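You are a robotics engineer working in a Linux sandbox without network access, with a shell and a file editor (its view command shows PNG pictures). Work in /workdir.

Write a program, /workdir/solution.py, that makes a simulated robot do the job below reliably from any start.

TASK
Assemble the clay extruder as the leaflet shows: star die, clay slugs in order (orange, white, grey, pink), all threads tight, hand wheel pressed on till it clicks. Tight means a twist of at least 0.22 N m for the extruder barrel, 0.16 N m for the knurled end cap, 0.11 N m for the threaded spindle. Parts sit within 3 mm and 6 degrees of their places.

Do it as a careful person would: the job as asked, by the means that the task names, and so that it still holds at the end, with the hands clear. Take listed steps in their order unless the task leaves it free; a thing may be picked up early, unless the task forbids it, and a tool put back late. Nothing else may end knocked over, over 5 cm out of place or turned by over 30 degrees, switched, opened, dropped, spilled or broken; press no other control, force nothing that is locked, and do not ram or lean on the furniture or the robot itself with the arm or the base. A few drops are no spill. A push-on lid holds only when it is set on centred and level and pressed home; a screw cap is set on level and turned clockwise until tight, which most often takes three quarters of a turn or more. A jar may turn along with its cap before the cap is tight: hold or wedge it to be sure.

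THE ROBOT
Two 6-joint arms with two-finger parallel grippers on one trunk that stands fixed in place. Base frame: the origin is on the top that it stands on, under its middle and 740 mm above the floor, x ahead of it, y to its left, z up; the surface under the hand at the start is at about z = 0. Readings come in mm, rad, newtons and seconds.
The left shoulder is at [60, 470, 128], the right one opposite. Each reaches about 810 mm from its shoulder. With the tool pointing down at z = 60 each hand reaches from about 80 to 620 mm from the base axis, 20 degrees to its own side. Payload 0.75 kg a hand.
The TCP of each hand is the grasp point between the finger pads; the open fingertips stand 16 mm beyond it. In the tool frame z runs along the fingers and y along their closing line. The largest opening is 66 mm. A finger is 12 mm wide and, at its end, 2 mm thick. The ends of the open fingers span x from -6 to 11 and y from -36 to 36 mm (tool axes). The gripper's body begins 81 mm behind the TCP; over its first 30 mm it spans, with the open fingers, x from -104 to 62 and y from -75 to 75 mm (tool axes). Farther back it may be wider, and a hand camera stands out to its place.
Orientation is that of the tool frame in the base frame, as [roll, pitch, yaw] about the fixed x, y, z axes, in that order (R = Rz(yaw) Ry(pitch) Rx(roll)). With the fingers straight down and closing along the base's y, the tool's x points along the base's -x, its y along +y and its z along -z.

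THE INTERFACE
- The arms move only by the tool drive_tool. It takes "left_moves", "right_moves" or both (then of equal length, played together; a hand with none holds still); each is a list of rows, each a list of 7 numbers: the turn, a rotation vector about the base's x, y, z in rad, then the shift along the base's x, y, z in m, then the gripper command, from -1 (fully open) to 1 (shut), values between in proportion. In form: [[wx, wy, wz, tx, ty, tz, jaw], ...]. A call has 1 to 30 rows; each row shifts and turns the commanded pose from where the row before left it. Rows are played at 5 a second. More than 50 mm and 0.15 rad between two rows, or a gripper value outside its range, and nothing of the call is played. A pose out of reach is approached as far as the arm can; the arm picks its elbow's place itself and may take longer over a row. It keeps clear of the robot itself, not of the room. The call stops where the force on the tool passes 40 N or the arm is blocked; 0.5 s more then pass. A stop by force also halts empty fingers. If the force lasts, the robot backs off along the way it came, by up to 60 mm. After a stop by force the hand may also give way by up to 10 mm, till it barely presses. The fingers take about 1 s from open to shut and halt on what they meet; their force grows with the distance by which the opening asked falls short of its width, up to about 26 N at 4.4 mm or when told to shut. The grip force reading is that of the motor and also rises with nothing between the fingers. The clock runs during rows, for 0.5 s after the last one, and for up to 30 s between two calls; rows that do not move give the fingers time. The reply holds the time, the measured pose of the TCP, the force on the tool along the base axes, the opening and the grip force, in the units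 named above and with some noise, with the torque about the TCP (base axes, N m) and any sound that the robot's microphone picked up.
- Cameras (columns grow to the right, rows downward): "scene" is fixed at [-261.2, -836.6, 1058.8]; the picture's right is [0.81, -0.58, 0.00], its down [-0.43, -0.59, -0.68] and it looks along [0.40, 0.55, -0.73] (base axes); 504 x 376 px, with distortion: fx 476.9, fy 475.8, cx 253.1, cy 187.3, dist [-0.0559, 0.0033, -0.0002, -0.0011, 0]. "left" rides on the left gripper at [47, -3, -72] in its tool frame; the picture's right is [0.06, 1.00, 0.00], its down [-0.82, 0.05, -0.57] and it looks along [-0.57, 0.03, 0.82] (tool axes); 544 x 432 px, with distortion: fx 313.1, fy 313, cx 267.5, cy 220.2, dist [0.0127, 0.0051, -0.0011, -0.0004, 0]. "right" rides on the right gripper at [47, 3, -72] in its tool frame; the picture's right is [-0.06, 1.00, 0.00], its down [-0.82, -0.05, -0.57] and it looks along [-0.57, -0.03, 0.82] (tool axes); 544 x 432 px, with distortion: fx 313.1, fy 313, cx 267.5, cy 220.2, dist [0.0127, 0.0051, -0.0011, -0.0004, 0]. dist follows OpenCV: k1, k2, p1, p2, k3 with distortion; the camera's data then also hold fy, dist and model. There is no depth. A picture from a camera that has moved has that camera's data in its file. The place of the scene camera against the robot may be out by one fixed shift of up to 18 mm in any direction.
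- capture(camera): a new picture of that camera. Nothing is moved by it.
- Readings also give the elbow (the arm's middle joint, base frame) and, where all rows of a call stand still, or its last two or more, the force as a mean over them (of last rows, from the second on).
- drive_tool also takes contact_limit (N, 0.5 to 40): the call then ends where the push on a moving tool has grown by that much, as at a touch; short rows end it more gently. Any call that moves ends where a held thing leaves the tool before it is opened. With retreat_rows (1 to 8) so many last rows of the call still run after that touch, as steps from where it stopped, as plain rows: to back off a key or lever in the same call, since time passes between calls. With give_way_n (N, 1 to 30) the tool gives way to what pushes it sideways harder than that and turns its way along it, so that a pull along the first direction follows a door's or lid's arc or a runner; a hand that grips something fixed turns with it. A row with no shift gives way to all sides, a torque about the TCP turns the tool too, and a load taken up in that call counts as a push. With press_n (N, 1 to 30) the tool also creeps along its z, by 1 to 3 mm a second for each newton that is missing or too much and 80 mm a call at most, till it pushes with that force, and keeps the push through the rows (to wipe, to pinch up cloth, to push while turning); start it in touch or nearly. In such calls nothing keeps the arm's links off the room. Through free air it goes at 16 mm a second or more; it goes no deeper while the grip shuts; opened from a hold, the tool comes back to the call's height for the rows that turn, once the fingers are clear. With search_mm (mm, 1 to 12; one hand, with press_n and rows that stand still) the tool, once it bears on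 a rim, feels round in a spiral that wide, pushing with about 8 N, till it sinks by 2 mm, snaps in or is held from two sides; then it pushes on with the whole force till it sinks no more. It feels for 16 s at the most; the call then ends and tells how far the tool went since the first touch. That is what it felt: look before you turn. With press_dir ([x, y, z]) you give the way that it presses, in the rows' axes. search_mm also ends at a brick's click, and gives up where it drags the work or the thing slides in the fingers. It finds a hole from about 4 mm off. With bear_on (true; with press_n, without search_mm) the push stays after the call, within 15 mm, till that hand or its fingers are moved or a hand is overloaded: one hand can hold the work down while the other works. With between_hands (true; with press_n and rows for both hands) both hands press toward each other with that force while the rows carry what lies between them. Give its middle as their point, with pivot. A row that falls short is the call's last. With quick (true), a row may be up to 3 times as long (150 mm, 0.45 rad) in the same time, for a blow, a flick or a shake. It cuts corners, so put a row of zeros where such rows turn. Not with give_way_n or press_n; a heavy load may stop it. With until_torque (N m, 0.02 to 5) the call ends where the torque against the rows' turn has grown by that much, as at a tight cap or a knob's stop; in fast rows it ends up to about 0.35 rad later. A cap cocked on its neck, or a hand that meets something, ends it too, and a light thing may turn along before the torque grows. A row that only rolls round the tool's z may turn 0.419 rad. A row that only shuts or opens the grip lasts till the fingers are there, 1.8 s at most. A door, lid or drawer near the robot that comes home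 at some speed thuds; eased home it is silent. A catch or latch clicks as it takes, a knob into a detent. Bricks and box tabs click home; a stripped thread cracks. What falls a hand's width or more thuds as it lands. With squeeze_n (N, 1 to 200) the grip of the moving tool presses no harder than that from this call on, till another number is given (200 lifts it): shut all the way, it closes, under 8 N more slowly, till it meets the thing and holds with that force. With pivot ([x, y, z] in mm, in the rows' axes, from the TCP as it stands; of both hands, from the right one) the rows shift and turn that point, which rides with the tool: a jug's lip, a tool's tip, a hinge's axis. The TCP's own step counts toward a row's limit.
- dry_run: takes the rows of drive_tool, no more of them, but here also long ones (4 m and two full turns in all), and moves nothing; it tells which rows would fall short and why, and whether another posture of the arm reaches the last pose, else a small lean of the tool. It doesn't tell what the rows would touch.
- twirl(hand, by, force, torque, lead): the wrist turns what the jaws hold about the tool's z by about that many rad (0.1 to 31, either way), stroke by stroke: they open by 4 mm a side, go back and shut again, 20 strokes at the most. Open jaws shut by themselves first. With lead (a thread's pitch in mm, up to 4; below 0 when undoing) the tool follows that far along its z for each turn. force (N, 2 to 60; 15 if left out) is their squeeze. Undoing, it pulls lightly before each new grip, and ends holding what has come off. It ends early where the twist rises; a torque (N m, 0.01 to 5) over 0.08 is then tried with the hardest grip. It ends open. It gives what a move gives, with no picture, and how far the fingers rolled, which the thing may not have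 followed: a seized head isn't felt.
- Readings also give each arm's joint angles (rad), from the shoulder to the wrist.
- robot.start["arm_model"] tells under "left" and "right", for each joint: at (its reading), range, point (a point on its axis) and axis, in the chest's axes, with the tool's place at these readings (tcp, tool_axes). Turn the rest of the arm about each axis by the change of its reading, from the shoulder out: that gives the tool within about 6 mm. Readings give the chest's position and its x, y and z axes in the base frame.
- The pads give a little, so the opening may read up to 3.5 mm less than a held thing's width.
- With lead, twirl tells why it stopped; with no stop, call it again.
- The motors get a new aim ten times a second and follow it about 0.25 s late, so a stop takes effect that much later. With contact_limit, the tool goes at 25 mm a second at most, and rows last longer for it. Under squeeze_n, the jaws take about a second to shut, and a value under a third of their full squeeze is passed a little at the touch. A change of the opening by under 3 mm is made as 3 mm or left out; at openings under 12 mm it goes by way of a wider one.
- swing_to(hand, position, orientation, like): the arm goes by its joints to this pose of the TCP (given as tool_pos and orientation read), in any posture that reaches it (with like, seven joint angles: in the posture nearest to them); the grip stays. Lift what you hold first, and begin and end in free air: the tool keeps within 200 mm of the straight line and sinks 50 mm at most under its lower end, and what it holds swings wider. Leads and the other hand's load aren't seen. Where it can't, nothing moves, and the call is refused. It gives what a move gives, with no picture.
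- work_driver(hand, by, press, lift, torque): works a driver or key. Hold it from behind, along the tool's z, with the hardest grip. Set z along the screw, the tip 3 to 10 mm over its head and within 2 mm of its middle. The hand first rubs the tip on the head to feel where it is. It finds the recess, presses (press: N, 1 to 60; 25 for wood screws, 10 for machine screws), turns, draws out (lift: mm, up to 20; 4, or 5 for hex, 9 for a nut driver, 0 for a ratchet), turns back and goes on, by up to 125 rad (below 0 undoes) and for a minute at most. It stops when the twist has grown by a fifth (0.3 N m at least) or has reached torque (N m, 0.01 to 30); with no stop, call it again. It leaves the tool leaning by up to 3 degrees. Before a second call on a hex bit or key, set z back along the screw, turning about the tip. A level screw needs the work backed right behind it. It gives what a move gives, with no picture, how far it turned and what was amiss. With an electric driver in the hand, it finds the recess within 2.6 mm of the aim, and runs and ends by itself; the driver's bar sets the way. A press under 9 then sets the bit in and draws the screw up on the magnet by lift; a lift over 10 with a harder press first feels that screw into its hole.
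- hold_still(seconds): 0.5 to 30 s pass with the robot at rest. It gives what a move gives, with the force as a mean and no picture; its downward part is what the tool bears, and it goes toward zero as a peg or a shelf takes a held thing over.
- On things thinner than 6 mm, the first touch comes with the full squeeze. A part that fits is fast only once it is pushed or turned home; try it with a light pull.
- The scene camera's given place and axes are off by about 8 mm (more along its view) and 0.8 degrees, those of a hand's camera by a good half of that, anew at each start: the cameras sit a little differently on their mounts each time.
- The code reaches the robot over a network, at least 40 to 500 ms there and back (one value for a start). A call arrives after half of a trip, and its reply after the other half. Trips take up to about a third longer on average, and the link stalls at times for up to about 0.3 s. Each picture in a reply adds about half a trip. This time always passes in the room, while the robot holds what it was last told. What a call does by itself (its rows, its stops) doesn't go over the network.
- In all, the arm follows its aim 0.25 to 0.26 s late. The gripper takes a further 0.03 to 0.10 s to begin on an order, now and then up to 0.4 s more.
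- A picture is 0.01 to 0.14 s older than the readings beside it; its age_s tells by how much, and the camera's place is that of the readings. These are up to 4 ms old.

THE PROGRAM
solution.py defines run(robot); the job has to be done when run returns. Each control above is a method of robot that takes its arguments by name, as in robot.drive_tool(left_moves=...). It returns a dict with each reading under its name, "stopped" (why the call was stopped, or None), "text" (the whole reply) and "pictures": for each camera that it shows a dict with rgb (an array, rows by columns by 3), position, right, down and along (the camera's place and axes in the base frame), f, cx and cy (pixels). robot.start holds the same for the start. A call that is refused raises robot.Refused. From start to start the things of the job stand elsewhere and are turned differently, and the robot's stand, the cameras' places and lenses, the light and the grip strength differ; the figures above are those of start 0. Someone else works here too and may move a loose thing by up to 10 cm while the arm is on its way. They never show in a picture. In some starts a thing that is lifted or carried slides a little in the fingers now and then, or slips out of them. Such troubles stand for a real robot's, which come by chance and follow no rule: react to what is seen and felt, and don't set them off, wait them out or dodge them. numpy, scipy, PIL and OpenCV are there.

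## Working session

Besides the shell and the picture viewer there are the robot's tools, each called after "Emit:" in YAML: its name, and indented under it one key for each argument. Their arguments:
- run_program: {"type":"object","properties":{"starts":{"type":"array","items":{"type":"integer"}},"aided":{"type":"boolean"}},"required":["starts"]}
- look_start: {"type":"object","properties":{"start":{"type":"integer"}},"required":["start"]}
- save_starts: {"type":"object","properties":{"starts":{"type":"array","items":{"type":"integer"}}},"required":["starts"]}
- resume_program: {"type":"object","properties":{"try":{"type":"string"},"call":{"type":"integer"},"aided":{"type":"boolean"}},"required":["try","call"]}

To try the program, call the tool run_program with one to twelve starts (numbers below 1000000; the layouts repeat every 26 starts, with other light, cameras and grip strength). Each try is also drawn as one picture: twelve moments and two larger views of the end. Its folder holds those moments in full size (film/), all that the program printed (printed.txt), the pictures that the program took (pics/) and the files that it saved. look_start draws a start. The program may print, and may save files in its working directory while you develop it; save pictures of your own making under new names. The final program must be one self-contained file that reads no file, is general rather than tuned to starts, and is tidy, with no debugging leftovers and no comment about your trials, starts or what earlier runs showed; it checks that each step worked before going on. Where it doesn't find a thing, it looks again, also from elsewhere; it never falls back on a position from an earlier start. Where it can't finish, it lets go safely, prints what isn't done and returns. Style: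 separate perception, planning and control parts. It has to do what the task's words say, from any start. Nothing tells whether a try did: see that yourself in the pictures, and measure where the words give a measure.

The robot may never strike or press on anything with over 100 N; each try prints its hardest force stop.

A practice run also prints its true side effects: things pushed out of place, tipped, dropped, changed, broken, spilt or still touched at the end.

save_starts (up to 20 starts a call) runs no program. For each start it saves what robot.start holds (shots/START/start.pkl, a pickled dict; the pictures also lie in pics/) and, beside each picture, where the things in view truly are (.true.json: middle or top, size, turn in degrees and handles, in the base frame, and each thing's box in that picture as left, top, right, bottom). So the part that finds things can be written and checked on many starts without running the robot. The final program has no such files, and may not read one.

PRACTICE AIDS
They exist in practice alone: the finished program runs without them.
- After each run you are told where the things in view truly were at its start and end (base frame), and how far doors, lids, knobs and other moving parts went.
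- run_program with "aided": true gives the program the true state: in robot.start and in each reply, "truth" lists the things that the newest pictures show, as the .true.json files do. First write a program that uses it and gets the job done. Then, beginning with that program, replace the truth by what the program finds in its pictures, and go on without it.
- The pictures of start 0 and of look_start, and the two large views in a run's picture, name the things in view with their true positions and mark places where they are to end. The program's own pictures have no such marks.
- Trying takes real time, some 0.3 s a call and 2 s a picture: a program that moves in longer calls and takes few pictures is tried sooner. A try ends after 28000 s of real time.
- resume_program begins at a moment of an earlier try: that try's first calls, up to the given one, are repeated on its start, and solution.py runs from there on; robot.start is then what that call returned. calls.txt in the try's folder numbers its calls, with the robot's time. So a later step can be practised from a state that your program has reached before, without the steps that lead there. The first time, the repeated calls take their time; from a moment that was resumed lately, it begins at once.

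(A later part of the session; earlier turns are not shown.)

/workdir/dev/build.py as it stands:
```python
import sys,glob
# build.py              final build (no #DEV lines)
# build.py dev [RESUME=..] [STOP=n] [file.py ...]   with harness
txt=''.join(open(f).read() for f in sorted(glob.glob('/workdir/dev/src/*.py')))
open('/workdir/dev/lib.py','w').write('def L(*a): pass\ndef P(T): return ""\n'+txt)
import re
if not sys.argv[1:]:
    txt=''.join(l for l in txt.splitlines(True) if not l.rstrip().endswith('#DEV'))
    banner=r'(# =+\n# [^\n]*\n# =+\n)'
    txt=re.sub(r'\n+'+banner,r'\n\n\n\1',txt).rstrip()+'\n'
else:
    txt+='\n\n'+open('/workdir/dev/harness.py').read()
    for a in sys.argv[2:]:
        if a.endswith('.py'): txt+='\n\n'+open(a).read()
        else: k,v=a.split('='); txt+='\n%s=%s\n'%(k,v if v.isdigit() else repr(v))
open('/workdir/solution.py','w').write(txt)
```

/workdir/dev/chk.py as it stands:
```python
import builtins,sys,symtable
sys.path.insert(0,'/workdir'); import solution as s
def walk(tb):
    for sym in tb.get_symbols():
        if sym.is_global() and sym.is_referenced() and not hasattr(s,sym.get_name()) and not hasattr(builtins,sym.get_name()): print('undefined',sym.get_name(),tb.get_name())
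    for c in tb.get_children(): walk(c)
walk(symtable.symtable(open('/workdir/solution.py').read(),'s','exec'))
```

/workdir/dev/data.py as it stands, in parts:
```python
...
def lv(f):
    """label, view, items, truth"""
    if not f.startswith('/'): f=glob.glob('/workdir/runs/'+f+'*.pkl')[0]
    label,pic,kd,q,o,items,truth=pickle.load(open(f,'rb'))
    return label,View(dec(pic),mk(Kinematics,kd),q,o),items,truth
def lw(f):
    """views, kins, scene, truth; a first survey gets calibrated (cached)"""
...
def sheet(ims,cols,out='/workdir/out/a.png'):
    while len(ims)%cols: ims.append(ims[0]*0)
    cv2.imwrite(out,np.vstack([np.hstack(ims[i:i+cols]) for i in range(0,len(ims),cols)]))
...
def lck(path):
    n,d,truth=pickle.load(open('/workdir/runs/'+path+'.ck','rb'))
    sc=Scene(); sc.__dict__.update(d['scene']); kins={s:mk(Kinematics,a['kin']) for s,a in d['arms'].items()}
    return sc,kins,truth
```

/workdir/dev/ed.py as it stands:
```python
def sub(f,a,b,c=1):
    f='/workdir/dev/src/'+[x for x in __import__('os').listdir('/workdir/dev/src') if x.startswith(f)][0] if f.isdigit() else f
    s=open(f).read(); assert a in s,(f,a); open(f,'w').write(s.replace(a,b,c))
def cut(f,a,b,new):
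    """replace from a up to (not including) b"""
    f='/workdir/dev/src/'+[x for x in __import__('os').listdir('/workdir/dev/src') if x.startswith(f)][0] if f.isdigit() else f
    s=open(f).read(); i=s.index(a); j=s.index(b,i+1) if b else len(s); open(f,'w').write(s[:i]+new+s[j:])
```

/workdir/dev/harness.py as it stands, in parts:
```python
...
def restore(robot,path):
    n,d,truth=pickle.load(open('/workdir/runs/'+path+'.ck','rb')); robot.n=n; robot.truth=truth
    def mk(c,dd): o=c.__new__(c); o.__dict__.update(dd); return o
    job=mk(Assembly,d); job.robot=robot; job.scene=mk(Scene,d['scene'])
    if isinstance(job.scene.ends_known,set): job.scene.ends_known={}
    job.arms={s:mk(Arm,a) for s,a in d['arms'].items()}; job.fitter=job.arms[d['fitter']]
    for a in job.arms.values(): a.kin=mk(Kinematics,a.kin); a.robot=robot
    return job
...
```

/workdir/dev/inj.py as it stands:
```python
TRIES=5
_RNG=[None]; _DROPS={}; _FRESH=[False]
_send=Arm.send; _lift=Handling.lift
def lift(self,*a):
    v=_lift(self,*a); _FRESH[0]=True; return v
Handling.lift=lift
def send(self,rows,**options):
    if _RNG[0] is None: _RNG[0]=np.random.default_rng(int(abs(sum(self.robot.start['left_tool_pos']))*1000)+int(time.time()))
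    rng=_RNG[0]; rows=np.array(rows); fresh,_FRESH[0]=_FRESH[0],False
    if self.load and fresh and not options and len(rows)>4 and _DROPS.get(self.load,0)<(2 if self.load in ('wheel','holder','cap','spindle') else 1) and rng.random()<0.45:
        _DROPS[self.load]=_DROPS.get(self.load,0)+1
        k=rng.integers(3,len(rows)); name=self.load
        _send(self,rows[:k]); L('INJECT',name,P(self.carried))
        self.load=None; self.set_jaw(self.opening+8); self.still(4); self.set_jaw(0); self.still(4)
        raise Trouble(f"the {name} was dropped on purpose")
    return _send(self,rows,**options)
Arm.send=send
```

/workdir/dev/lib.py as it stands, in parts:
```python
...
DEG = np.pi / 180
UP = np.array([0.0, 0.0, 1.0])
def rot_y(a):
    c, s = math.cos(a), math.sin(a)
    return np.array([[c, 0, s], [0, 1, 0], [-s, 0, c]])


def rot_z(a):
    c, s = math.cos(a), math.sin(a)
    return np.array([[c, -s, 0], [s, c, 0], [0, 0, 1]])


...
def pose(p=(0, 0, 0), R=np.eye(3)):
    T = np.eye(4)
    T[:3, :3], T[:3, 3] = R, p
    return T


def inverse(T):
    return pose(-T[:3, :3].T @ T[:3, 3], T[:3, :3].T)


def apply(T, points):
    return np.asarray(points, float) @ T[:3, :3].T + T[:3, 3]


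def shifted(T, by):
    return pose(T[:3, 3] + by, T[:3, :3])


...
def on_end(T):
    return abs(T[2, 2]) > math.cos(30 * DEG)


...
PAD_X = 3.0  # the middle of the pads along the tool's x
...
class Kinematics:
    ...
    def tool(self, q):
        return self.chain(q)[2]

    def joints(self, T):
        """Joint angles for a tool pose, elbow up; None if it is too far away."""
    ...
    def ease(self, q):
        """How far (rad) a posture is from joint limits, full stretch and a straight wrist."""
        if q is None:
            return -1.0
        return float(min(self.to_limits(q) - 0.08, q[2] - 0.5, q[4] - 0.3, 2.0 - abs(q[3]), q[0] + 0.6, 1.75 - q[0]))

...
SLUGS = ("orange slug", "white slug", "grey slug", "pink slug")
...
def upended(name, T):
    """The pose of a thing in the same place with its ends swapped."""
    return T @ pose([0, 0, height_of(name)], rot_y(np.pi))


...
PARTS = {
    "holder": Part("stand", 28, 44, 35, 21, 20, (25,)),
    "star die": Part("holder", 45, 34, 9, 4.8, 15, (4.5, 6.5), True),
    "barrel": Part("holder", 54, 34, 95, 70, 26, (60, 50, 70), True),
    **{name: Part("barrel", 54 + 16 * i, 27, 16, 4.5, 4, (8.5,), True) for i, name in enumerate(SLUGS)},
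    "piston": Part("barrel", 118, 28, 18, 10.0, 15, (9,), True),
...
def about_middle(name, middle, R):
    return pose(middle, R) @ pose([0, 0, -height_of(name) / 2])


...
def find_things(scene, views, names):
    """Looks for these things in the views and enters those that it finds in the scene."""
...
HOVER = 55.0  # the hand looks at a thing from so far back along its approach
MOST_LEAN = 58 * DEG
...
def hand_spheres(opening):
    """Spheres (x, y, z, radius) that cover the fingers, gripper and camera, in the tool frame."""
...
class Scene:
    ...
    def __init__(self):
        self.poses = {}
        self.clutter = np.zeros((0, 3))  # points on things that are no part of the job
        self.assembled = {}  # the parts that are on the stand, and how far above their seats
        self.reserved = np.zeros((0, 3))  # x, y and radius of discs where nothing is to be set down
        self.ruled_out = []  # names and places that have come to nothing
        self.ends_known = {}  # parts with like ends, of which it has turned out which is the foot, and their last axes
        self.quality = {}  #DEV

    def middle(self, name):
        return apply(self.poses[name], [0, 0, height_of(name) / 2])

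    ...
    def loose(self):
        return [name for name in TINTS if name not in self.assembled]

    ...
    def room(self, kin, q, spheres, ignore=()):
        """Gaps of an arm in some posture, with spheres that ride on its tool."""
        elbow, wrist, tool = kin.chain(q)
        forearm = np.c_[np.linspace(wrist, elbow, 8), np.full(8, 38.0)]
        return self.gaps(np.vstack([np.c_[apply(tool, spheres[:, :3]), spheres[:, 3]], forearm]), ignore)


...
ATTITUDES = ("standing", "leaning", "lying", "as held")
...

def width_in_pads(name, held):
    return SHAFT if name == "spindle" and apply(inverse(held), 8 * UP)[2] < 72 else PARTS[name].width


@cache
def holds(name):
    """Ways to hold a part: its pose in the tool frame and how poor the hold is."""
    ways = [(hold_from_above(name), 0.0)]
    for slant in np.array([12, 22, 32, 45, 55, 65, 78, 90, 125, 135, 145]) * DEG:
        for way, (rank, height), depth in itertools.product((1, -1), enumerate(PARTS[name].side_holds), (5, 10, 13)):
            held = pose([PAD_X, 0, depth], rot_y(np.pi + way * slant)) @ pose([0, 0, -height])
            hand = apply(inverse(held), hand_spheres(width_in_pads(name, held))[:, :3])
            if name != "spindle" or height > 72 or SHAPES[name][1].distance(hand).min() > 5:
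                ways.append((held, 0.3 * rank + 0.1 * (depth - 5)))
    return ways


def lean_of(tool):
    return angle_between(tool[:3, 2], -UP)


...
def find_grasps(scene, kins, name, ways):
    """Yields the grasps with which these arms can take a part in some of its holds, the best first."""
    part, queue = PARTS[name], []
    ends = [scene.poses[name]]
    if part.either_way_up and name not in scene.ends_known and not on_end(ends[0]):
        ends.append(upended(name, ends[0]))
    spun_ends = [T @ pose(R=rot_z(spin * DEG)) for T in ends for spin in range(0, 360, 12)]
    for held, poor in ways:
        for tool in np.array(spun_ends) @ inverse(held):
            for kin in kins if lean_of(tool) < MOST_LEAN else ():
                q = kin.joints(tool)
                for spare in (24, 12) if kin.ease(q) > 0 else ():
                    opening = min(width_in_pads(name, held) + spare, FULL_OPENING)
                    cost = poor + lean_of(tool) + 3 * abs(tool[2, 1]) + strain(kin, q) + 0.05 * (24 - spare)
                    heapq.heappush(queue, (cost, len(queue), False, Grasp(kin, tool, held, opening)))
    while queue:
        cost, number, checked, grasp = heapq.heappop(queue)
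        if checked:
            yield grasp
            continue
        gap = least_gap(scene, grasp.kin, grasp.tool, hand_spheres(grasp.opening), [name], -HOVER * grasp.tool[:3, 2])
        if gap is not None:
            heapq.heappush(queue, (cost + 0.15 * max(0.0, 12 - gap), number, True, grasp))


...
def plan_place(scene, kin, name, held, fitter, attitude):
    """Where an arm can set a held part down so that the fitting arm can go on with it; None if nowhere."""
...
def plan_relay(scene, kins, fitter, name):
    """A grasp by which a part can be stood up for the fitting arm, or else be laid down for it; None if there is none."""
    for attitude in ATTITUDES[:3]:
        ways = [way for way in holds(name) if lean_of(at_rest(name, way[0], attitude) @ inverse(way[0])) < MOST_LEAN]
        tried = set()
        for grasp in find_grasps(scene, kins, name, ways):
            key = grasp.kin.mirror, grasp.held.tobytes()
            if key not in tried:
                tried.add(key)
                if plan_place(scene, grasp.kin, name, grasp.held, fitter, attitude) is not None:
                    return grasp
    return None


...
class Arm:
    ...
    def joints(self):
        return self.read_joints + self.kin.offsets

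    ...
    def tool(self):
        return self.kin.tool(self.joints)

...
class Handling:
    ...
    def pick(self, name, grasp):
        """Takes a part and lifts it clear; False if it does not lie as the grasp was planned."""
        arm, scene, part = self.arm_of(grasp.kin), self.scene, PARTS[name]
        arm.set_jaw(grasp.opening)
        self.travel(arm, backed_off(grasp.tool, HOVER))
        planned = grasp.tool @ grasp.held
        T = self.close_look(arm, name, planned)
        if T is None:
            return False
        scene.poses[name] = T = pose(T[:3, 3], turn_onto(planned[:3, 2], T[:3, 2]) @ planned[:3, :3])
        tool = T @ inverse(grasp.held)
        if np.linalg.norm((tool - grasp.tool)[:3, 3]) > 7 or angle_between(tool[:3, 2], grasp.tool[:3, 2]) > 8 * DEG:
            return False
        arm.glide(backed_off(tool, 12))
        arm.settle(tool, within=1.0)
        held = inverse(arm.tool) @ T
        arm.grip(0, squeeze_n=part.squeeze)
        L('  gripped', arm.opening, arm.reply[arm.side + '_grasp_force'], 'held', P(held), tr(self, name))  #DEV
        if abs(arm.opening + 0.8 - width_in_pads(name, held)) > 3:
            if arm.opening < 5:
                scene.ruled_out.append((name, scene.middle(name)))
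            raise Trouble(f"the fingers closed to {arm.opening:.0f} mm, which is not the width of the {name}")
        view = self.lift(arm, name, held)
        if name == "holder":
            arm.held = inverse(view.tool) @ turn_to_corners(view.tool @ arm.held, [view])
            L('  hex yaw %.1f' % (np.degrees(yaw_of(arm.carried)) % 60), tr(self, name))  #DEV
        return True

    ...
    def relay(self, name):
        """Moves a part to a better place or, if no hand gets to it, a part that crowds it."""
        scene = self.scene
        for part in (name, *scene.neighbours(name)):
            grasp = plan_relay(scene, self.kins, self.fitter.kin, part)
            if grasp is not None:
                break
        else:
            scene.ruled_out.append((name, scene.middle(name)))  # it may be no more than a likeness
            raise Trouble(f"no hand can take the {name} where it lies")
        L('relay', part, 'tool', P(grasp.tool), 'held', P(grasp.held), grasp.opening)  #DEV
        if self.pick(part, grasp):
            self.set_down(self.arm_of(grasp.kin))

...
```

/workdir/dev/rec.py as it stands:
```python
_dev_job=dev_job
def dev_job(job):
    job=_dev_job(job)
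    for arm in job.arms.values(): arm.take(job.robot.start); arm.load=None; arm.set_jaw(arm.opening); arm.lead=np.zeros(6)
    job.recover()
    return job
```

```bash
cd /workdir/dev; grep -v "settle\|SHORT\|fits" ../runs/066_start9/log.txt | cut -c1-200 | head -40
```

```text
relay cap tool [ 424.2 -115.6   31.3] tilt 0.0 yaw -144.0 held [ 1.5  0.  23. ] tilt 0.0 yaw 180.0 66.0
hover cap right [ 428.  -117.4   87. ] tilt 0.2 yaw -144.1 seen [ 423.3 -116.5    8.2] tilt 0.0 yaw 36.2 moved [ 0.3  -0.01 -0.1 ] q 0.72 T[423, -113, 21] y123 t0 [9, 32]
  gripped 44.4 19.3 held [ 1.1 -0.8 22.7] tilt 0.1 yaw -179.6 T[423, -112, 21] y123 t0 [9, 32]
  TRUTH MOVED white slug [387.0, -116.0, 23.0] 90 -> [341.0, -127.0, 23.0] 90 calls 820 821
  #821 drive_tool {} STOPPED stopped in row 6 (right hand): the held thing left the tool; the commanded pose is now the measured one
TROUBLE put the white slug in the cap slipped out of the right hand 
  TRUTH MOVED white slug [341.0, -127.0, 23.0] 90 -> [301.0, -136.0, 22.0] 90 calls 821 822
FOUND shift [ 0.21 -3.23  0.  ] stand q0.54 ; block q1.03 ; cap q0.95 ; pink slug q0.77 ; wheel q1.22 !![ 3. -2. -1.] at [455. 289.  18.]; square die q0.95 !![ 3. -1.  0.] at [244. 320.  14.]; piston 
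relay white slug tool [ 304.9 -144.4   34.8] tilt 16.9 yaw 97.5 held [11.3  0.  14.8] tilt 78.0 yaw 180.0 51
hover white slug right [ 317.7 -156.    84.1] tilt 17.0 yaw 97.5 seen [ 299.4 -130.3   22.8] tilt 90.0 yaw -167.6 moved [-0.54  0.67 -0.14] q 0.97 T[301, -136, 22] y-169 t90 [9, 36]
  gripped 40.2 2.3 held [11.2  0.1 14.4] tilt 77.8 yaw -179.7 T[301, -136, 22] y-168 t90 [9, 36]
TROUBLE put the white slug in the fingers closed to 40 mm, which is not the width of the white slug 
FOUND shift [ 0.7  -2.34 -0.  ] stand q0.54 ; block q1.01 ; cap q0.88 ; pink slug q0.72 ; wheel q1.16 !![ 3. -3. -0.] at [456. 289.  19.]; square die q0.95 !![ 3. -2. -1.] at [244. 320.  13.]; piston 
relay white slug tool [ 304.8 -144.    33.7] tilt 16.9 yaw 99.2 held [11.3  0.  14.8] tilt 78.0 yaw 180.0 51
hover white slug right [ 318.3 -157.1   82. ] tilt 17.2 yaw 99.5 seen [ 299.3 -130.4   21.8] tilt 90.0 yaw -167.6 moved [-0.25  0.24 -0.05] q 1.00 T[301, -136, 22] y-168 t90 [9, 36]
  gripped 39.2 5.0 held [11.4  0.4 15. ] tilt 77.8 yaw -179.7 T[301, -136, 22] y-159 t90 [9, 36]
TROUBLE put the white slug in the fingers closed to 39 mm, which is not the width of the white slug 
FOUND shift [-0.61 -4.34 -0.  ] stand q0.54 ; block q1.09 ; cap q0.95 ; pink slug q0.74 ; wheel q1.26 !![ 4. -1. -0.] at [455. 289.  19.]; square die q0.96 !![ 4.  1. -0.] at [244. 320.  14.]; piston 
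relay white slug tool [ 304.9 -144.    34.1] tilt 16.9 yaw 99.3 held [11.3  0.  14.8] tilt 78.0 yaw 180.0 51
hover white slug right [ 316.1 -155.    83.6] tilt 17.0 yaw 99.2 seen [ 299.4 -130.2   22.3] tilt 90.0 yaw -168.0 moved [-0.14  0.56 -0.01] q 0.94 T[301, -136, 22] y-170 t90 [9, 36]
  gripped 38.1 5.1 held [10.7 -0.6 15. ] tilt 78.2 yaw -179.7 T[301, -136, 22] y-150 t90 [9, 36]
TROUBLE put the white slug in the fingers closed to 38 mm, which is not the width of the white slug 
FOUND shift [ 0.8  -3.25 -0.  ] stand q0.54 ; block q1.01 ; cap q0.94 ; pink slug q0.78 ; wheel q1.20 ; square die q0.98 ; piston q1.02 !![-4.  1.  0.] at [ 294. -349.   18.]; white slug q0.72 ; grey 
relay white slug tool [ 305.  -144.2   34.8] tilt 16.9 yaw 99.4 held [11.3  0.  14.8] tilt 78.0 yaw 180.0 51
hover white slug right [ 318.5 -154.4   87.6] tilt 17.0 yaw 99.8 seen [ 299.7 -130.1   22.9] tilt 90.0 yaw -168.2 moved [ 0.13  0.79 -0.08] q 0.92 T[301, -136, 22] y-170 t90 [9, 36]
  gripped 38.8 3.2 held [11.9 -0.1 14.9] tilt 77.8 yaw -179.2 T[301, -136, 22] y-166 t90 [9, 36]
TROUBLE put the white slug in the fingers closed to 39 mm, which is not the width of the white slug 
END {'holder': ([225.0, -77.0, 55.0], 0), 'star die': ([224.0, -77.0, 58.0], 0), 'orange slug': ([225.0, -77.0, 71.0], 180), 'white slug': ([301.0, -136.0, 22.0], 90), 'grey slug': ([197.0, -366.0, 17
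```

```bash
cd /workdir/dev; ls ../runs/066_start9 | grep "^v" | tr '\n' ' '; ls ../runs/066_start9/pics | head -30 | tr '\n' ' '; python3 - <<'E'
from data import *
ims=[]
for f in ('v001','v003'):
    l,v,items,t=lv('066_start9/'+f); ims.append(cv2.resize(v.rgb[...,::-1],(544,432)))
sheet(ims,2)
E
```

```text
v001_hover_cap.pkl v003_hover_white_slug.pkl v005_hover_white_slug.pkl v007_hover_white_slug.pkl v009_hover_white_slug.pkl 1001_left.json 1001_left.png 1003_left.json 1003_left.png 1006_right.json 1006_right.png 1015_right.json 1015_right.png 1017_right.json 1017_right.png 1019_right.json 1019_right.png 1021_right.json 1021_right.png 1023_right.json 1023_right.png 1025_right.json 1025_right.png 1027_right.json 1027_right.png 1029_right.json 1029_right.png 1032_left.json 1032_left.png 1034_left.json 1034_left.png 1036_left.json 1036_left.png 1038_left.json 1038_left.png 
```

View /workdir/out/a.png

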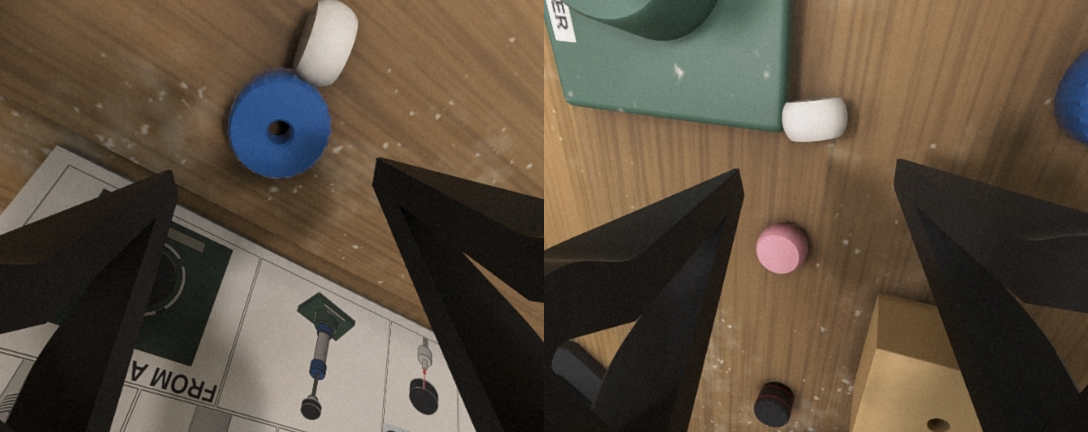

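```bash
cd /workdir/dev; python3 build.py dev; cat > t25.py <<'E'
from data import *
views,kins,sc,truth=lw('066_start9/w004')
print(sc.poses['stand'],truth['stand'])
find_things(sc,views,sc.loose())
print(sc.poses['stand'],sc.middle('white slug'))
g=plan_relay(sc,list(kins.values()),kins['right'],'white slug')
print(g.tool,g.opening)
sp=hand_spheres(g.opening); p=apply(g.tool,sp[:12,:3]); print(p, apply(inverse(sc.poses['stand']),p))
print(sc.room(g.kin,g.kin.joints(g.tool),sp,['white slug']))
for o in (51,45,39,33,27): print(o,sc.room(g.kin,g.kin.joints(g.tool),hand_spheres(o),['white slug']))
E
python3 t25.py; grep -n "settle" ../runs/066_start9/log.txt | head -8; grep -A3 "squeeze_n': 4" ../runs/066_start9/raw.txt | cut -c1-400 | head -8
```

```text
[[ -0.    -1.     0.   225.21]
 [  1.    -0.     0.   -80.23]
 [  0.     0.     1.     9.  ]
 [  0.     0.     0.     1.  ]] {'name': 'cast extruder stand', 'centre': [225.0, -77.0, 31.0], 'size': [140.0, 120.0, 44.0], 'yaw': -88.0, 'tilt': 0, 'foot_top_z': [9.0, 53.0], 'call': 898}
[[ -0.    -1.     0.   226.27]
 [  1.    -0.     0.   -79.34]
 [  0.     0.     1.     9.  ]
 [  0.     0.     0.     1.  ]] [ 301.14 -138.52   21.84]
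[[  -0.16    0.96   -0.24  304.84]
 [   0.97    0.2     0.16 -144.02]
 [   0.2    -0.21   -0.96   33.66]
 [   0.      0.      0.      1.  ]] 51
[[ 325.64 -137.81   12.75]
 [ 276.79 -147.93   23.35]
 [ 327.56 -137.41   12.33]
 [ 274.88 -148.33   23.77]
 [ 324.94 -133.46   13.66]
 [ 276.09 -143.58   24.27]
 [ 326.85 -133.06   13.25]
 [ 274.17 -143.98   24.68]
 [ 324.   -127.66   14.88]
 [ 275.15 -137.78   25.49]
 [ 325.92 -127.26   14.47]
 [ 273.24 -138.18   25.9 ]] [[ -58.75  -99.21    3.75]
 [ -68.74  -50.33   14.35]
 [ -58.36 -101.13    3.33]
 [ -69.13  -48.42   14.77]
 [ -54.4   -98.52    4.66]
 [ -64.38  -49.64   15.27]
 [ -54.01 -100.44    4.25]
 [ -64.78  -47.73   15.68]
 [ -48.6   -97.6     5.88]
 [ -58.58  -48.72   16.49]
 [ -48.21  -99.52    5.47]
 [ -58.97  -46.81   16.9 ]]
(np.float64(4.352561024287333), np.float64(3.3332414109460977))
51 (np.float64(4.352561024287333), np.float64(3.3332414109460977))
45 (np.float64(3.728825951834054), np.float64(3.9569764833993766))
39 (np.float64(3.105090879380775), np.float64(4.580711555852652))
33 (np.float64(2.4813558069274997), np.float64(5.204446628305931))
27 (np.float64(2.27344411610974), np.float64(5.82818170075921))
3:    settle right 0 [ 1.34 -1.15 -1.03] [-0.13  0.17 -0.09 -0.2   0.01  0.21] [-1  1  1  1 -1  1]
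4:    settle right 1 [ 0.75 -0.45  0.26] [-0.06 -0.04  0.02 -0.09 -0.08  0.36] [-1  1  1  1 -1  1]
13:    settle right 0 [ 0.22 -0.14  0.37] [ 0.02  0.06 -0.21 -0.2   0.29  0.06] [ 1  1  1  1 -1 -1]
19:    settle right 0 [ 0.4   0.28 -0.23] [ 0.03  0.24 -0.35 -0.17  0.34 -0.33] [ 1  1  1  1 -1 -1]
25:    settle right 0 [-0.53 -0.77 -0.23] [-0.13 -0.14  0.33  0.28 -0.17 -0.34] [ 1  1  1  1 -1 -1]
31:    settle right 0 [-0.15  0.6   0.05] [ 0.1   0.21 -0.36 -0.14  0.4   0.04] [ 1  1  1  1 -1 -1]
# 863 drive_tool {'squeeze_n': 4} [('right_moves', 2)]
time_s: 1992.9
left_tool_pos: [312.3, 501.1, 272.4]
left_orientation: [3.086, -0.026, -3.021]
--
# 904 drive_tool {'squeeze_n': 4} [('right_moves', 2)]
time_s: 2077.9
left_tool_pos: [311.5, 501.1, 274.9]
```

```bash
cd /workdir/dev; python3 - <<'E'
from ed import *
sub('60','''        self.ends_known = {}''','''        self.wary_of = None  # a part on which the fingers have just failed to close: its next grasp needs more room
        self.ends_known = {}''')
sub('60','''def width_in_pads(name, held):
''','''def width_in_pads(name, held):
    if abs(held[1, 2]) > 0.7:
        return PARTS[name].height
''')
sub('60','''                ways.append((held, 0.3 * rank + 0.1 * (depth - 5)))
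''','''                ways.append((held, 0.3 * rank + 0.1 * (depth - 5)))
    if name in (*SLUGS, "piston"):  # by its faces, for when it has rolled against something
        ways.append((shifted(about_middle(name, [PAD_X, 0, 0], rot_z(np.pi / 2) @ rot_y(np.pi / 2)), 11 * UP), 1.5))
''')
sub('60','shifted(about_middle(name, [PAD_X, 0, 0], rot_z(np.pi / 2) @ rot_y(np.pi / 2)), 11 * UP)','about_middle(name, [PAD_X, 0, 11], rot_z(np.pi / 2) @ rot_y(np.pi / 2))')
sub('60','''        if gap is not None:
            heapq''','''        if gap is not None and (gap > 7 or name != scene.wary_of):
            heapq''')
sub('80','''        if abs(arm.opening + 0.8 - width_in_pads(name, held)) > 3:
''','''        scene.wary_of = name if abs(arm.opening + 0.8 - width_in_pads(name, held)) > 3 else None
        if scene.wary_of:
''')
sub('80','''            scene.ruled_out.append((name, scene.middle(name)))  # it may be no more than a likeness
''','''            scene.ruled_out.append((name, scene.middle(name)))  # it may be no more than a likeness
            scene.wary_of = None
''')
E
sed -i 's/^    if isinstance(job.scene.ends_known,set): job.scene.ends_known={}/    job.scene.__dict__.setdefault("wary_of",None)/' harness.py
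python3 build.py dev; cat > t25.py <<'E'
from data import *
views,kins,sc,truth=lw('066_start9/w004')
find_things(sc,views,sc.loose())
def t(sc,kins):
  for w in (None,'white slug'):
    sc.wary_of=w; t0=time.time()
    g=plan_relay(sc,list(kins.values()),kins['right'],'white slug')
    print(w,g and (g.tool[:3,3],g.tool[:3,2],g.held[:3,2],g.opening,sc.room(g.kin,g.kin.joints(g.tool),hand_spheres(g.opening),['white slug'])),time.time()-t0)
    if g:
        for a in ATTITUDES:
            p=plan_place(sc,g.kin,'white slug',g.held,kins['right'],a); print('   ',a,p is not None and (p[:3,3],p[:3,2]))
t(sc,kins)
sc,kins,truth=lck('062_start9/s06'); t(sc,kins)
E
python3 t25.py
```

```text
None (array([ 304.84, -144.02,   33.66]), array([-0.24,  0.16, -0.96]), array([-0.98,  0.  , -0.21]), 51, (np.float64(4.352561024287333), np.float64(3.3332414109460977))) 0.9941551685333252
    standing False
    leaning (array([ 290.  , -276.72,   14.11]), array([-0.  , -0.41,  0.91]))
    lying (array([ 298. , -280. ,   23.7]), array([-1.,  0.,  0.]))
    as held (array([ 284.47, -285.53,   22.06]), array([0.69, 0.69, 0.21]))
white slug None 2.672119379043579
None (array([ 387.43, -119.79,   33.83]), array([ 0.2 ,  0.05, -0.98]), array([0., 1., 0.]), 40, (np.float64(10.82983795633216), np.float64(7.307182843275818))) 1.4220466613769531
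    standing False
    leaning False
    lying (array([ 298. , -280. ,   23.7]), array([-1.,  0., -0.]))
    as held (array([ 295.66, -285.66,   23.7 ]), array([-0.71,  0.71, -0.  ]))
white slug (array([ 387.43, -119.79,   33.83]), array([ 0.2 ,  0.05, -0.98]), array([0., 1., 0.]), 40, (np.float64(10.82983795633216), np.float64(7.307182843275818))) 1.42067551612854
    standing False
    leaning False
    lying (array([ 298. , -280. ,   23.7]), array([-1.,  0., -0.]))
    as held (array([ 295.66, -285.66,   23.7 ]), array([-0.71,  0.71, -0.  ]))
```

```bash
cd /workdir/dev; cat > t26.py <<'E'
from data import *
views,kins,sc,truth=lw('066_start9/w004')
find_things(sc,views,sc.loose()); sc.wary_of=None
n='white slug'; held=holds(n)[-1][0]
T0=sc.poses[n]; print(T0)
for T in (T0,upended(n,T0)):
  for spin in range(0,360,12):
    tool=T@pose(R=rot_z(spin*DEG))@inverse(held)
    if lean_of(tool)<MOST_LEAN:
        for s,k in kins.items():
            q=k.joints(tool)
            if k.ease(q)>0: print(s,tool[:3,2],[np.round(sc.room(k,k.joints(shifted(tool,-sh*HOVER*tool[:3,2])),hand_spheres(o),[n]),1) for o in (40,28) for sh in (0,1) if k.joints(shifted(tool,-sh*HOVER*tool[:3,2])) is not None])
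E
python3 t26.py
```

```text
[[  -0.     -0.98   -0.2   302.76]
 [   0.     -0.2     0.98 -146.35]
 [  -1.      0.      0.     21.84]
 [   0.      0.      0.      1.  ]]
right [ 0.73  0.15 -0.67] [array([-22.7,   5. ]), array([-3.1, 41.8]), array([-22.7,   5. ]), array([-3.1, 41.8])]
right [ 0.58  0.12 -0.81] [array([-21.2,   5.3]), array([-8.5, 49.8]), array([-21.2,   5.3]), array([-8.5, 49.8])]
right [ 0.4   0.08 -0.91] [array([-22.9,   5.8]), array([-12.2,  56.1]), array([-22.9,   5.8]), array([-12.2,  56.1])]
right [ 0.2   0.04 -0.98] [array([-21.4,   6.7]), array([-4.7, 60.5]), array([-21.4,   6.7]), array([-4.7, 60.5])]
right [ 0.  0. -1.] [array([-17.4,   7.8]), array([ 6.8, 62.8]), array([-17.4,   7.8]), array([ 6.8, 62.8])]
right [-0.2  -0.04 -0.98] [array([3.4, 7. ]), array([20.1, 60.8]), array([3.4, 7. ]), array([20.1, 60.8])]
right [-0.4  -0.08 -0.91] [array([3.9, 6.4]), array([46.7, 56.7]), array([5.1, 6.4]), array([46.7, 56.7])]
right [-0.58 -0.12 -0.81] [array([0.5, 6.1]), array([43.3, 50.6]), array([0.5, 6.1]), array([43.3, 50.6])]
right [-0.73 -0.15 -0.67] [array([-14.8,  -6.2]), array([21.2, 30.6]), array([-14.8,  -6.2]), array([21.2, 30.6])]
right [-0.  0. -1.] [array([-22.9,   7.8]), array([ 6.8, 62.8]), array([-22.9,   7.8]), array([ 6.8, 62.8])]
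right [ 0.2   0.04 -0.98] [array([-22.8,   7. ]), array([-5.5, 60.8]), array([-22.8,   7. ]), array([-5.5, 60.8])]
right [ 0.4   0.08 -0.91] [array([-22.8,   6.4]), array([-8.5, 56.7]), array([-22.8,   6.4]), array([-8.5, 56.7])]
right [ 0.58  0.12 -0.81] [array([-22.8,   6.1]), array([-9.5, 50.6]), array([-22.8,   6.1]), array([-9.5, 50.6])]
right [ 0.73  0.15 -0.67] [array([-22.2,  -6.2]), array([-5.5, 30.6]), array([-22.2,  -6.2]), array([-5.5, 30.6])]
right [-0.73 -0.15 -0.67] [array([-7.9,  5. ]), array([28.9, 41.8]), array([-7.9,  5. ]), array([28.9, 41.8])]
right [-0.58 -0.12 -0.81] [array([4.9, 5.3]), array([43.3, 49.8]), array([6.1, 5.3]), array([43.3, 49.8])]
right [-0.4  -0.08 -0.91] [array([-16. ,   5.8]), array([29.9, 56.1]), array([-16. ,   5.8]), array([29.9, 56.1])]
right [-0.2  -0.04 -0.98] [array([-22.3,   6.7]), array([16.4, 60.5]), array([-22.3,   6.7]), array([16.4, 60.5])]
```

```bash
cd /workdir/dev; python3 - <<'E'
from ed import *
sub('60','''        self.wary_of = None  # a part on which the fingers have just failed to close: its next grasp needs more room
''','''        self.misgrips = {}  # parts on which the fingers have failed to close, and along which line
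''')
sub('60','''        if gap is not None and (gap > 7 or name != scene.wary_of):
''','''        if gap is not None:
''')
sub('60','''    part, queue = PARTS[name], []
''','''    part, queue, failed = PARTS[name], [], scene.misgrips.get(name, np.zeros(3))
''')
sub('60','''                    heapq.heappush(queue, (cost, len(queue), False,''','''                    cost += 4 * (abs(tool[:3, 1] @ failed) > 0.85)
                    heapq.heappush(queue, (cost, len(queue), False,''')
sub('60','''    for attitude in ATTITUDES[:3]:
        ways =''','''    any_hold_will_do = name in scene.misgrips and not on_end(scene.poses[name])
    for attitude in ATTITUDES[2::-1] if any_hold_will_do else ATTITUDES[:3]:
        ways =''')
sub('80','''        scene.wary_of = name if abs(arm.opening + 0.8 - width_in_pads(name, held)) > 3 else None
        if scene.wary_of:
''','''        scene.misgrips.pop(name, None)
        if abs(arm.opening + 0.8 - width_in_pads(name, held)) > 3:
            scene.misgrips[name] = tool[:3, 1]
''')
sub('80','''            scene.wary_of = None
''','')
E
sed -i 's/setdefault("wary_of",None)/setdefault("misgrips",{})/' harness.py
python3 build.py dev; sed -i "s/for w in (None,'white slug'):/for w in ({},{'white slug':np.array([0.96,0.2,-0.21])}):/; s/sc.wary_of=w/sc.misgrips=w/" t25.py; python3 t25.py | grep -v "^    "; python3 chk.py | grep -v " top$"; python3 build.py dev RESUME=062_start9/s06 STOP=7 rec.py; grep -n "" ../runs/066_start9/calls.txt | sed -n '818,826p' | cut -c1-150
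```

```text
{} (array([ 304.84, -144.02,   33.66]), array([-0.24,  0.16, -0.96]), array([-0.98,  0.  , -0.21]), 51, (np.float64(4.352561024287333), np.float64(3.3332414109460977))) 1.0786044597625732
{'white slug': array([ 0.96,  0.2 , -0.21])} (array([ 306.25, -137.46,   31.97]), array([-0.2 , -0.04, -0.98]), array([0., 1., 0.]), 40, (np.float64(3.372488916967221), np.float64(7.009947929469902))) 0.29326820373535156
{} (array([ 387.43, -119.79,   33.83]), array([ 0.2 ,  0.05, -0.98]), array([0., 1., 0.]), 40, (np.float64(10.82983795633216), np.float64(7.307182843275818))) 1.6238877773284912
{'white slug': array([ 0.96,  0.2 , -0.21])} (array([ 387.43, -119.79,   33.83]), array([ 0.2 ,  0.05, -0.98]), array([0., 1., 0.]), 40, (np.float64(10.82983795633216), np.float64(7.307182843275818))) 0.20296525955200195
818:818 1897.9 s drive_tool
819:819 1901.1 s drive_tool
820:820 1903.3 s drive_tool
821:821 1905.4 s drive_tool
822:822 1906.9 s drive_tool
823:823 1910.3 s drive_tool
824:824 1911.5 s drive_tool
825:825 1914.1 s drive_tool
826:826 1914.3 s capture
```

```bash
cd /workdir/dev; python3 build.py dev RESUME=062_start9/s06 STOP=7
```

```text
(no output)
```

Emit:
resume_program:
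  try: "062_start9"
  call: 814
  aided: true

```text
start 9: the program ran to its end; ended at 2011 s after 56 calls; force stops 0; side effects: none; picture: runs/067_start9/film.png
truly, at the start (base frame, mm): cast extruder stand middle [301.0, 0.0, 31.0], turned -90.0 degrees; six-sided die holder middle [241.0, 160.0, 27.0], turned -90.0 degrees; star die middle [191.0, 222.0, 14.0], turned 146.0 degrees; orange clay slug middle [118.0, -206.0, 8.0], turned -11.0 degrees; white clay slug middle [214.0, -141.0, 17.0], turned -158.0 degrees; grey clay slug middle [197.0, -365.0, 17.0], turned 50.0 degrees; pink clay slug middle [291.0, -160.0, 17.0], turned -90.0 degrees; extruder piston middle [297.0, -346.0, 18.0], turned -111.0 degrees; extruder barrel middle [429.0, -23.0, 26.0], turned -172.0 degrees; knurled end cap middle [424.0, -112.0, 21.0], turned 123.0 degrees; threaded spindle middle [362.0, -374.0, 20.0], turned -156.0 degrees; hand wheel middle [453.0, 295.0, 19.0], turned -167.0 degrees; extruder ware board middle [321.0, 0.0, 5.0], turned -90.0 degrees; spindle block middle [391.0, -270.0, 32.0], turned -90.0 degrees; clay extruder leaflet middle [598.0, 9.0, 133.0], turned -91.0 degrees; square die middle [241.0, 325.0, 14.0], turned -90.0 degrees
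truly, at the end (base frame, mm): cast extruder stand middle [225.0, -77.0, 31.0], turned -88.0 degrees; six-sided die holder middle [225.0, -77.0, 55.0], turned -150.0 degrees; white clay slug middle [225.0, -78.0, 87.0], turned 111.0 degrees; grey clay slug middle [197.0, -366.0, 17.0], turned 50.0 degrees; pink clay slug middle [290.0, -211.0, 17.0], turned -147.0 degrees; extruder piston middle [297.0, -347.0, 18.0], turned -111.0 degrees; extruder barrel middle [225.0, -77.0, 110.0], turned -76.0 degrees; knurled end cap middle [423.0, -113.0, 21.0], turned 123.0 degrees; threaded spindle middle [361.0, -375.0, 20.0], turned -162.0 degrees; hand wheel middle [452.0, 294.0, 19.0], turned -167.0 degrees; square die middle [240.0, 324.0, 14.0], turned -90.0 degrees; spindle block middle [390.0, -271.0, 32.0], turned -90.0 degrees; sealed red paint pot middle [616.0, -427.0, 31.0], turned -78.0 degrees; terracotta pinch bowl middle [616.0, 503.0, 26.0], turned -90.0 degrees; sealed green paint pot middle [641.0, -347.0, 31.0], turned -78.0 degrees
Not done: put the grey slug in; put the pink slug in; put the piston in; screw the cap tight; screw the spindle tight; press the hand wheel on
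```

```bash
cd /workdir/dev; grep -v "settle\|SHORT" ../runs/067_start9/log.txt | cut -c1-200 | head -40
```

```text
relay white slug tool [ 387.4 -119.8   33.8] tilt 12.0 yaw -165.8 held [ 3. -8. 11.] tilt 90.0 yaw 90.0 40
hover white slug right [ 376.8 -123.1   90.2] tilt 12.3 yaw -165.6 seen [ 388.7 -127.3   22.4] tilt 90.0 yaw -166.3 moved [-0.06  0.4  -0.03] q 1.32 T[387, -116, 23] y-166 t90 [9, 36]
  gripped 15.7 5.9 held [ 2.5 -7.4 10.7] tilt 89.8 yaw 46.9 T[387, -118, 22] y153 t90 [9, 36]
    fits 0.56 0.58 0.66 [ 2.6 -7.7  8.5] tilt 89.8 yaw 64.3
  in hand [ 2.1 -7.8 10.5] tilt 89.8 yaw 44.8 [-0.  1.  0.] 0.56 opening 15.7 at [ 387.6 -130.6   59.7] tilt 89.1 yaw -171.4 T[386, -120, 62] y-150 t90 [48, 75]
set down white slug lying [ 298.  -280.    23.7] tilt 90.0 yaw -90.2 [ 290.2 -277.9   34.3] tilt 0.2 yaw -90.0
    fits 0.50 0.51 0.64 [ 2.9 -8.   8.4] tilt 89.8 yaw 143.7
  in hand [ 2.9 -8.   8.4] tilt 89.8 yaw 143.7 [0. 1. 0.] 0.64 opening 15.7 at [ 300.2 -278.4   65.2] tilt 89.5 yaw -64.3 T[294, -276, 65] y-95 t91 [49, 81]
relay white slug tool [ 280.1 -279.2   28.6] tilt 45.0 yaw -0.3 held [ 9.  0. 16.] tilt 45.0 yaw 180.0 51
hover white slug right [ 242.8 -278.6   71.3] tilt 44.5 yaw -1.1 seen [ 297.6 -281.2   23.4] tilt 90.0 yaw 90.5 moved [-0.25 -2.03 -0.3 ] q 0.90 T[292, -279, 23] y-89 t90 [9, 36]
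  gripped 26.6 2.9 held [ 9.4  0.8 15. ] tilt 44.9 yaw 179.9 T[292, -278, 23] y-53 t90 [9, 36]
    fits 0.74 0.81 0.81 [ 8.3  0.3 15.2] tilt 45.6 yaw 180.0
  in hand [ 8.4  0.3 15.1] tilt 45.6 yaw 180.0 [-0.71 -0.   -0.7 ] 0.81 opening 26.6 at [ 296.9 -282.4   68.1] tilt 89.5 yaw 42.1 T[291, -280, 69] y-114 t90 [55, 82]
set down white slug leaning [ 289.1 -283.2   14.1] tilt 24.2 yaw 75.0 [ 290.  -281.    31.2] tilt 21.3 yaw -105.0
    fits 0.77 0.79 0.79 [ 8.   0.  15.4] tilt 45.1 yaw -179.9
  in hand [ 8.3  0.1 15.1] tilt 45.4 yaw -180.0 [-0.71 -0.   -0.7 ] 0.77 opening 26.6 at [ 289.3 -282.9   43.4] tilt 24.6 yaw 75.7 T[293, -277, 52] y77 t156 [39, 65]
hover white slug right [ 292.8 -281.1   84.1] tilt 0.1 yaw -156.3 seen [ 288.3 -284.1    8.7] tilt 0.0 yaw 23.9 moved [-1.39 -3.75 -0.33] q 0.96 T[291, -281, 17] y76 t180 [9, 25]
  gripped 26.6 3.7 held [ 1.3 -0.3 21.2] tilt 0.3 yaw -179.8 T[291, -283, 17] y76 t180 [9, 25]
    fits 0.61 0.63 0.64 [ 0.5  0.1 21.9] tilt 0.7 yaw -179.9
  in hand [ 0.9 -0.  21.3] tilt 0.4 yaw -179.8 [-0.01 -0.   -1.  ] 0.61 opening 26.6 at [ 288.6 -285.9   50.2] tilt 0.8 yaw 23.6 T[291, -283, 59] y76 t180 [51, 67]
    fits 0.60 0.61 0.61 [ 1.6  0.1 20.8] tilt 2.3 yaw -179.9
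  in hand [ 1.   0.2 21.3] tilt 0.5 yaw -179.8 [-0.01 -0.   -1.  ] 0.60 opening 26.6 at [187.8 -53.3 184.4] tilt 0.3 yaw 60.1 T[188, -52, 194] y112 t179 [186, 202]
  aim barrel [224.8 -79.   62.1] tilt 0.0 yaw 92.7 moved [ 0.17 -0.01 -0.92] 0.77 T[225, -77, 110] y-76 t0 [63, 158]
  shade 0.09
    fits 0.67 0.66 0.66 [ 0.8  0.2 21.6] tilt 0.9 yaw -179.8
  in hand [ 0.9  0.2 21.4] tilt 0.5 yaw -179.8 [-0.01 -0.   -1.  ] 0.67 opening 26.6 at [223.7 -75.8 166.5] tilt 0.3 yaw 60.1 T[224, -75, 176] y112 t179 [168, 184]
  lowered tool [225.8 -78.2 176.1] tilt 0.7 yaw -119.9 F [1.4, -0.4, 1.5] M [-0.03, 0.06, 0.05] op 26.6
  TRUTH MOVED white slug [225.0, -77.0, 164.0] 179 -> [225.0, -78.0, 87.0] 180 calls 863 864
  peek white slug T[225, -78, 87] y111 t180 [79, 95]
  in tube white slug [ 0.5  0.  -1. ] 0.78
CHECKPOINT s07 call 867 t 2003.9 cpu 4 12:02:08
DONE put the white slug in
END {'holder': ([225.0, -77.0, 55.0], 0), 'star die': ([224.0, -77.0, 58.0], 0), 'orange slug': ([224.0, -77.0, 71.0], 180), 'white slug': ([225.0, -78.0, 87.0], 180), 'grey slug': ([197.0, -366.0, 17
```

```bash
cd /workdir/dev; cp -r src src_ctx13b; python3 build.py dev inj.py
```

```text
(no output)
```

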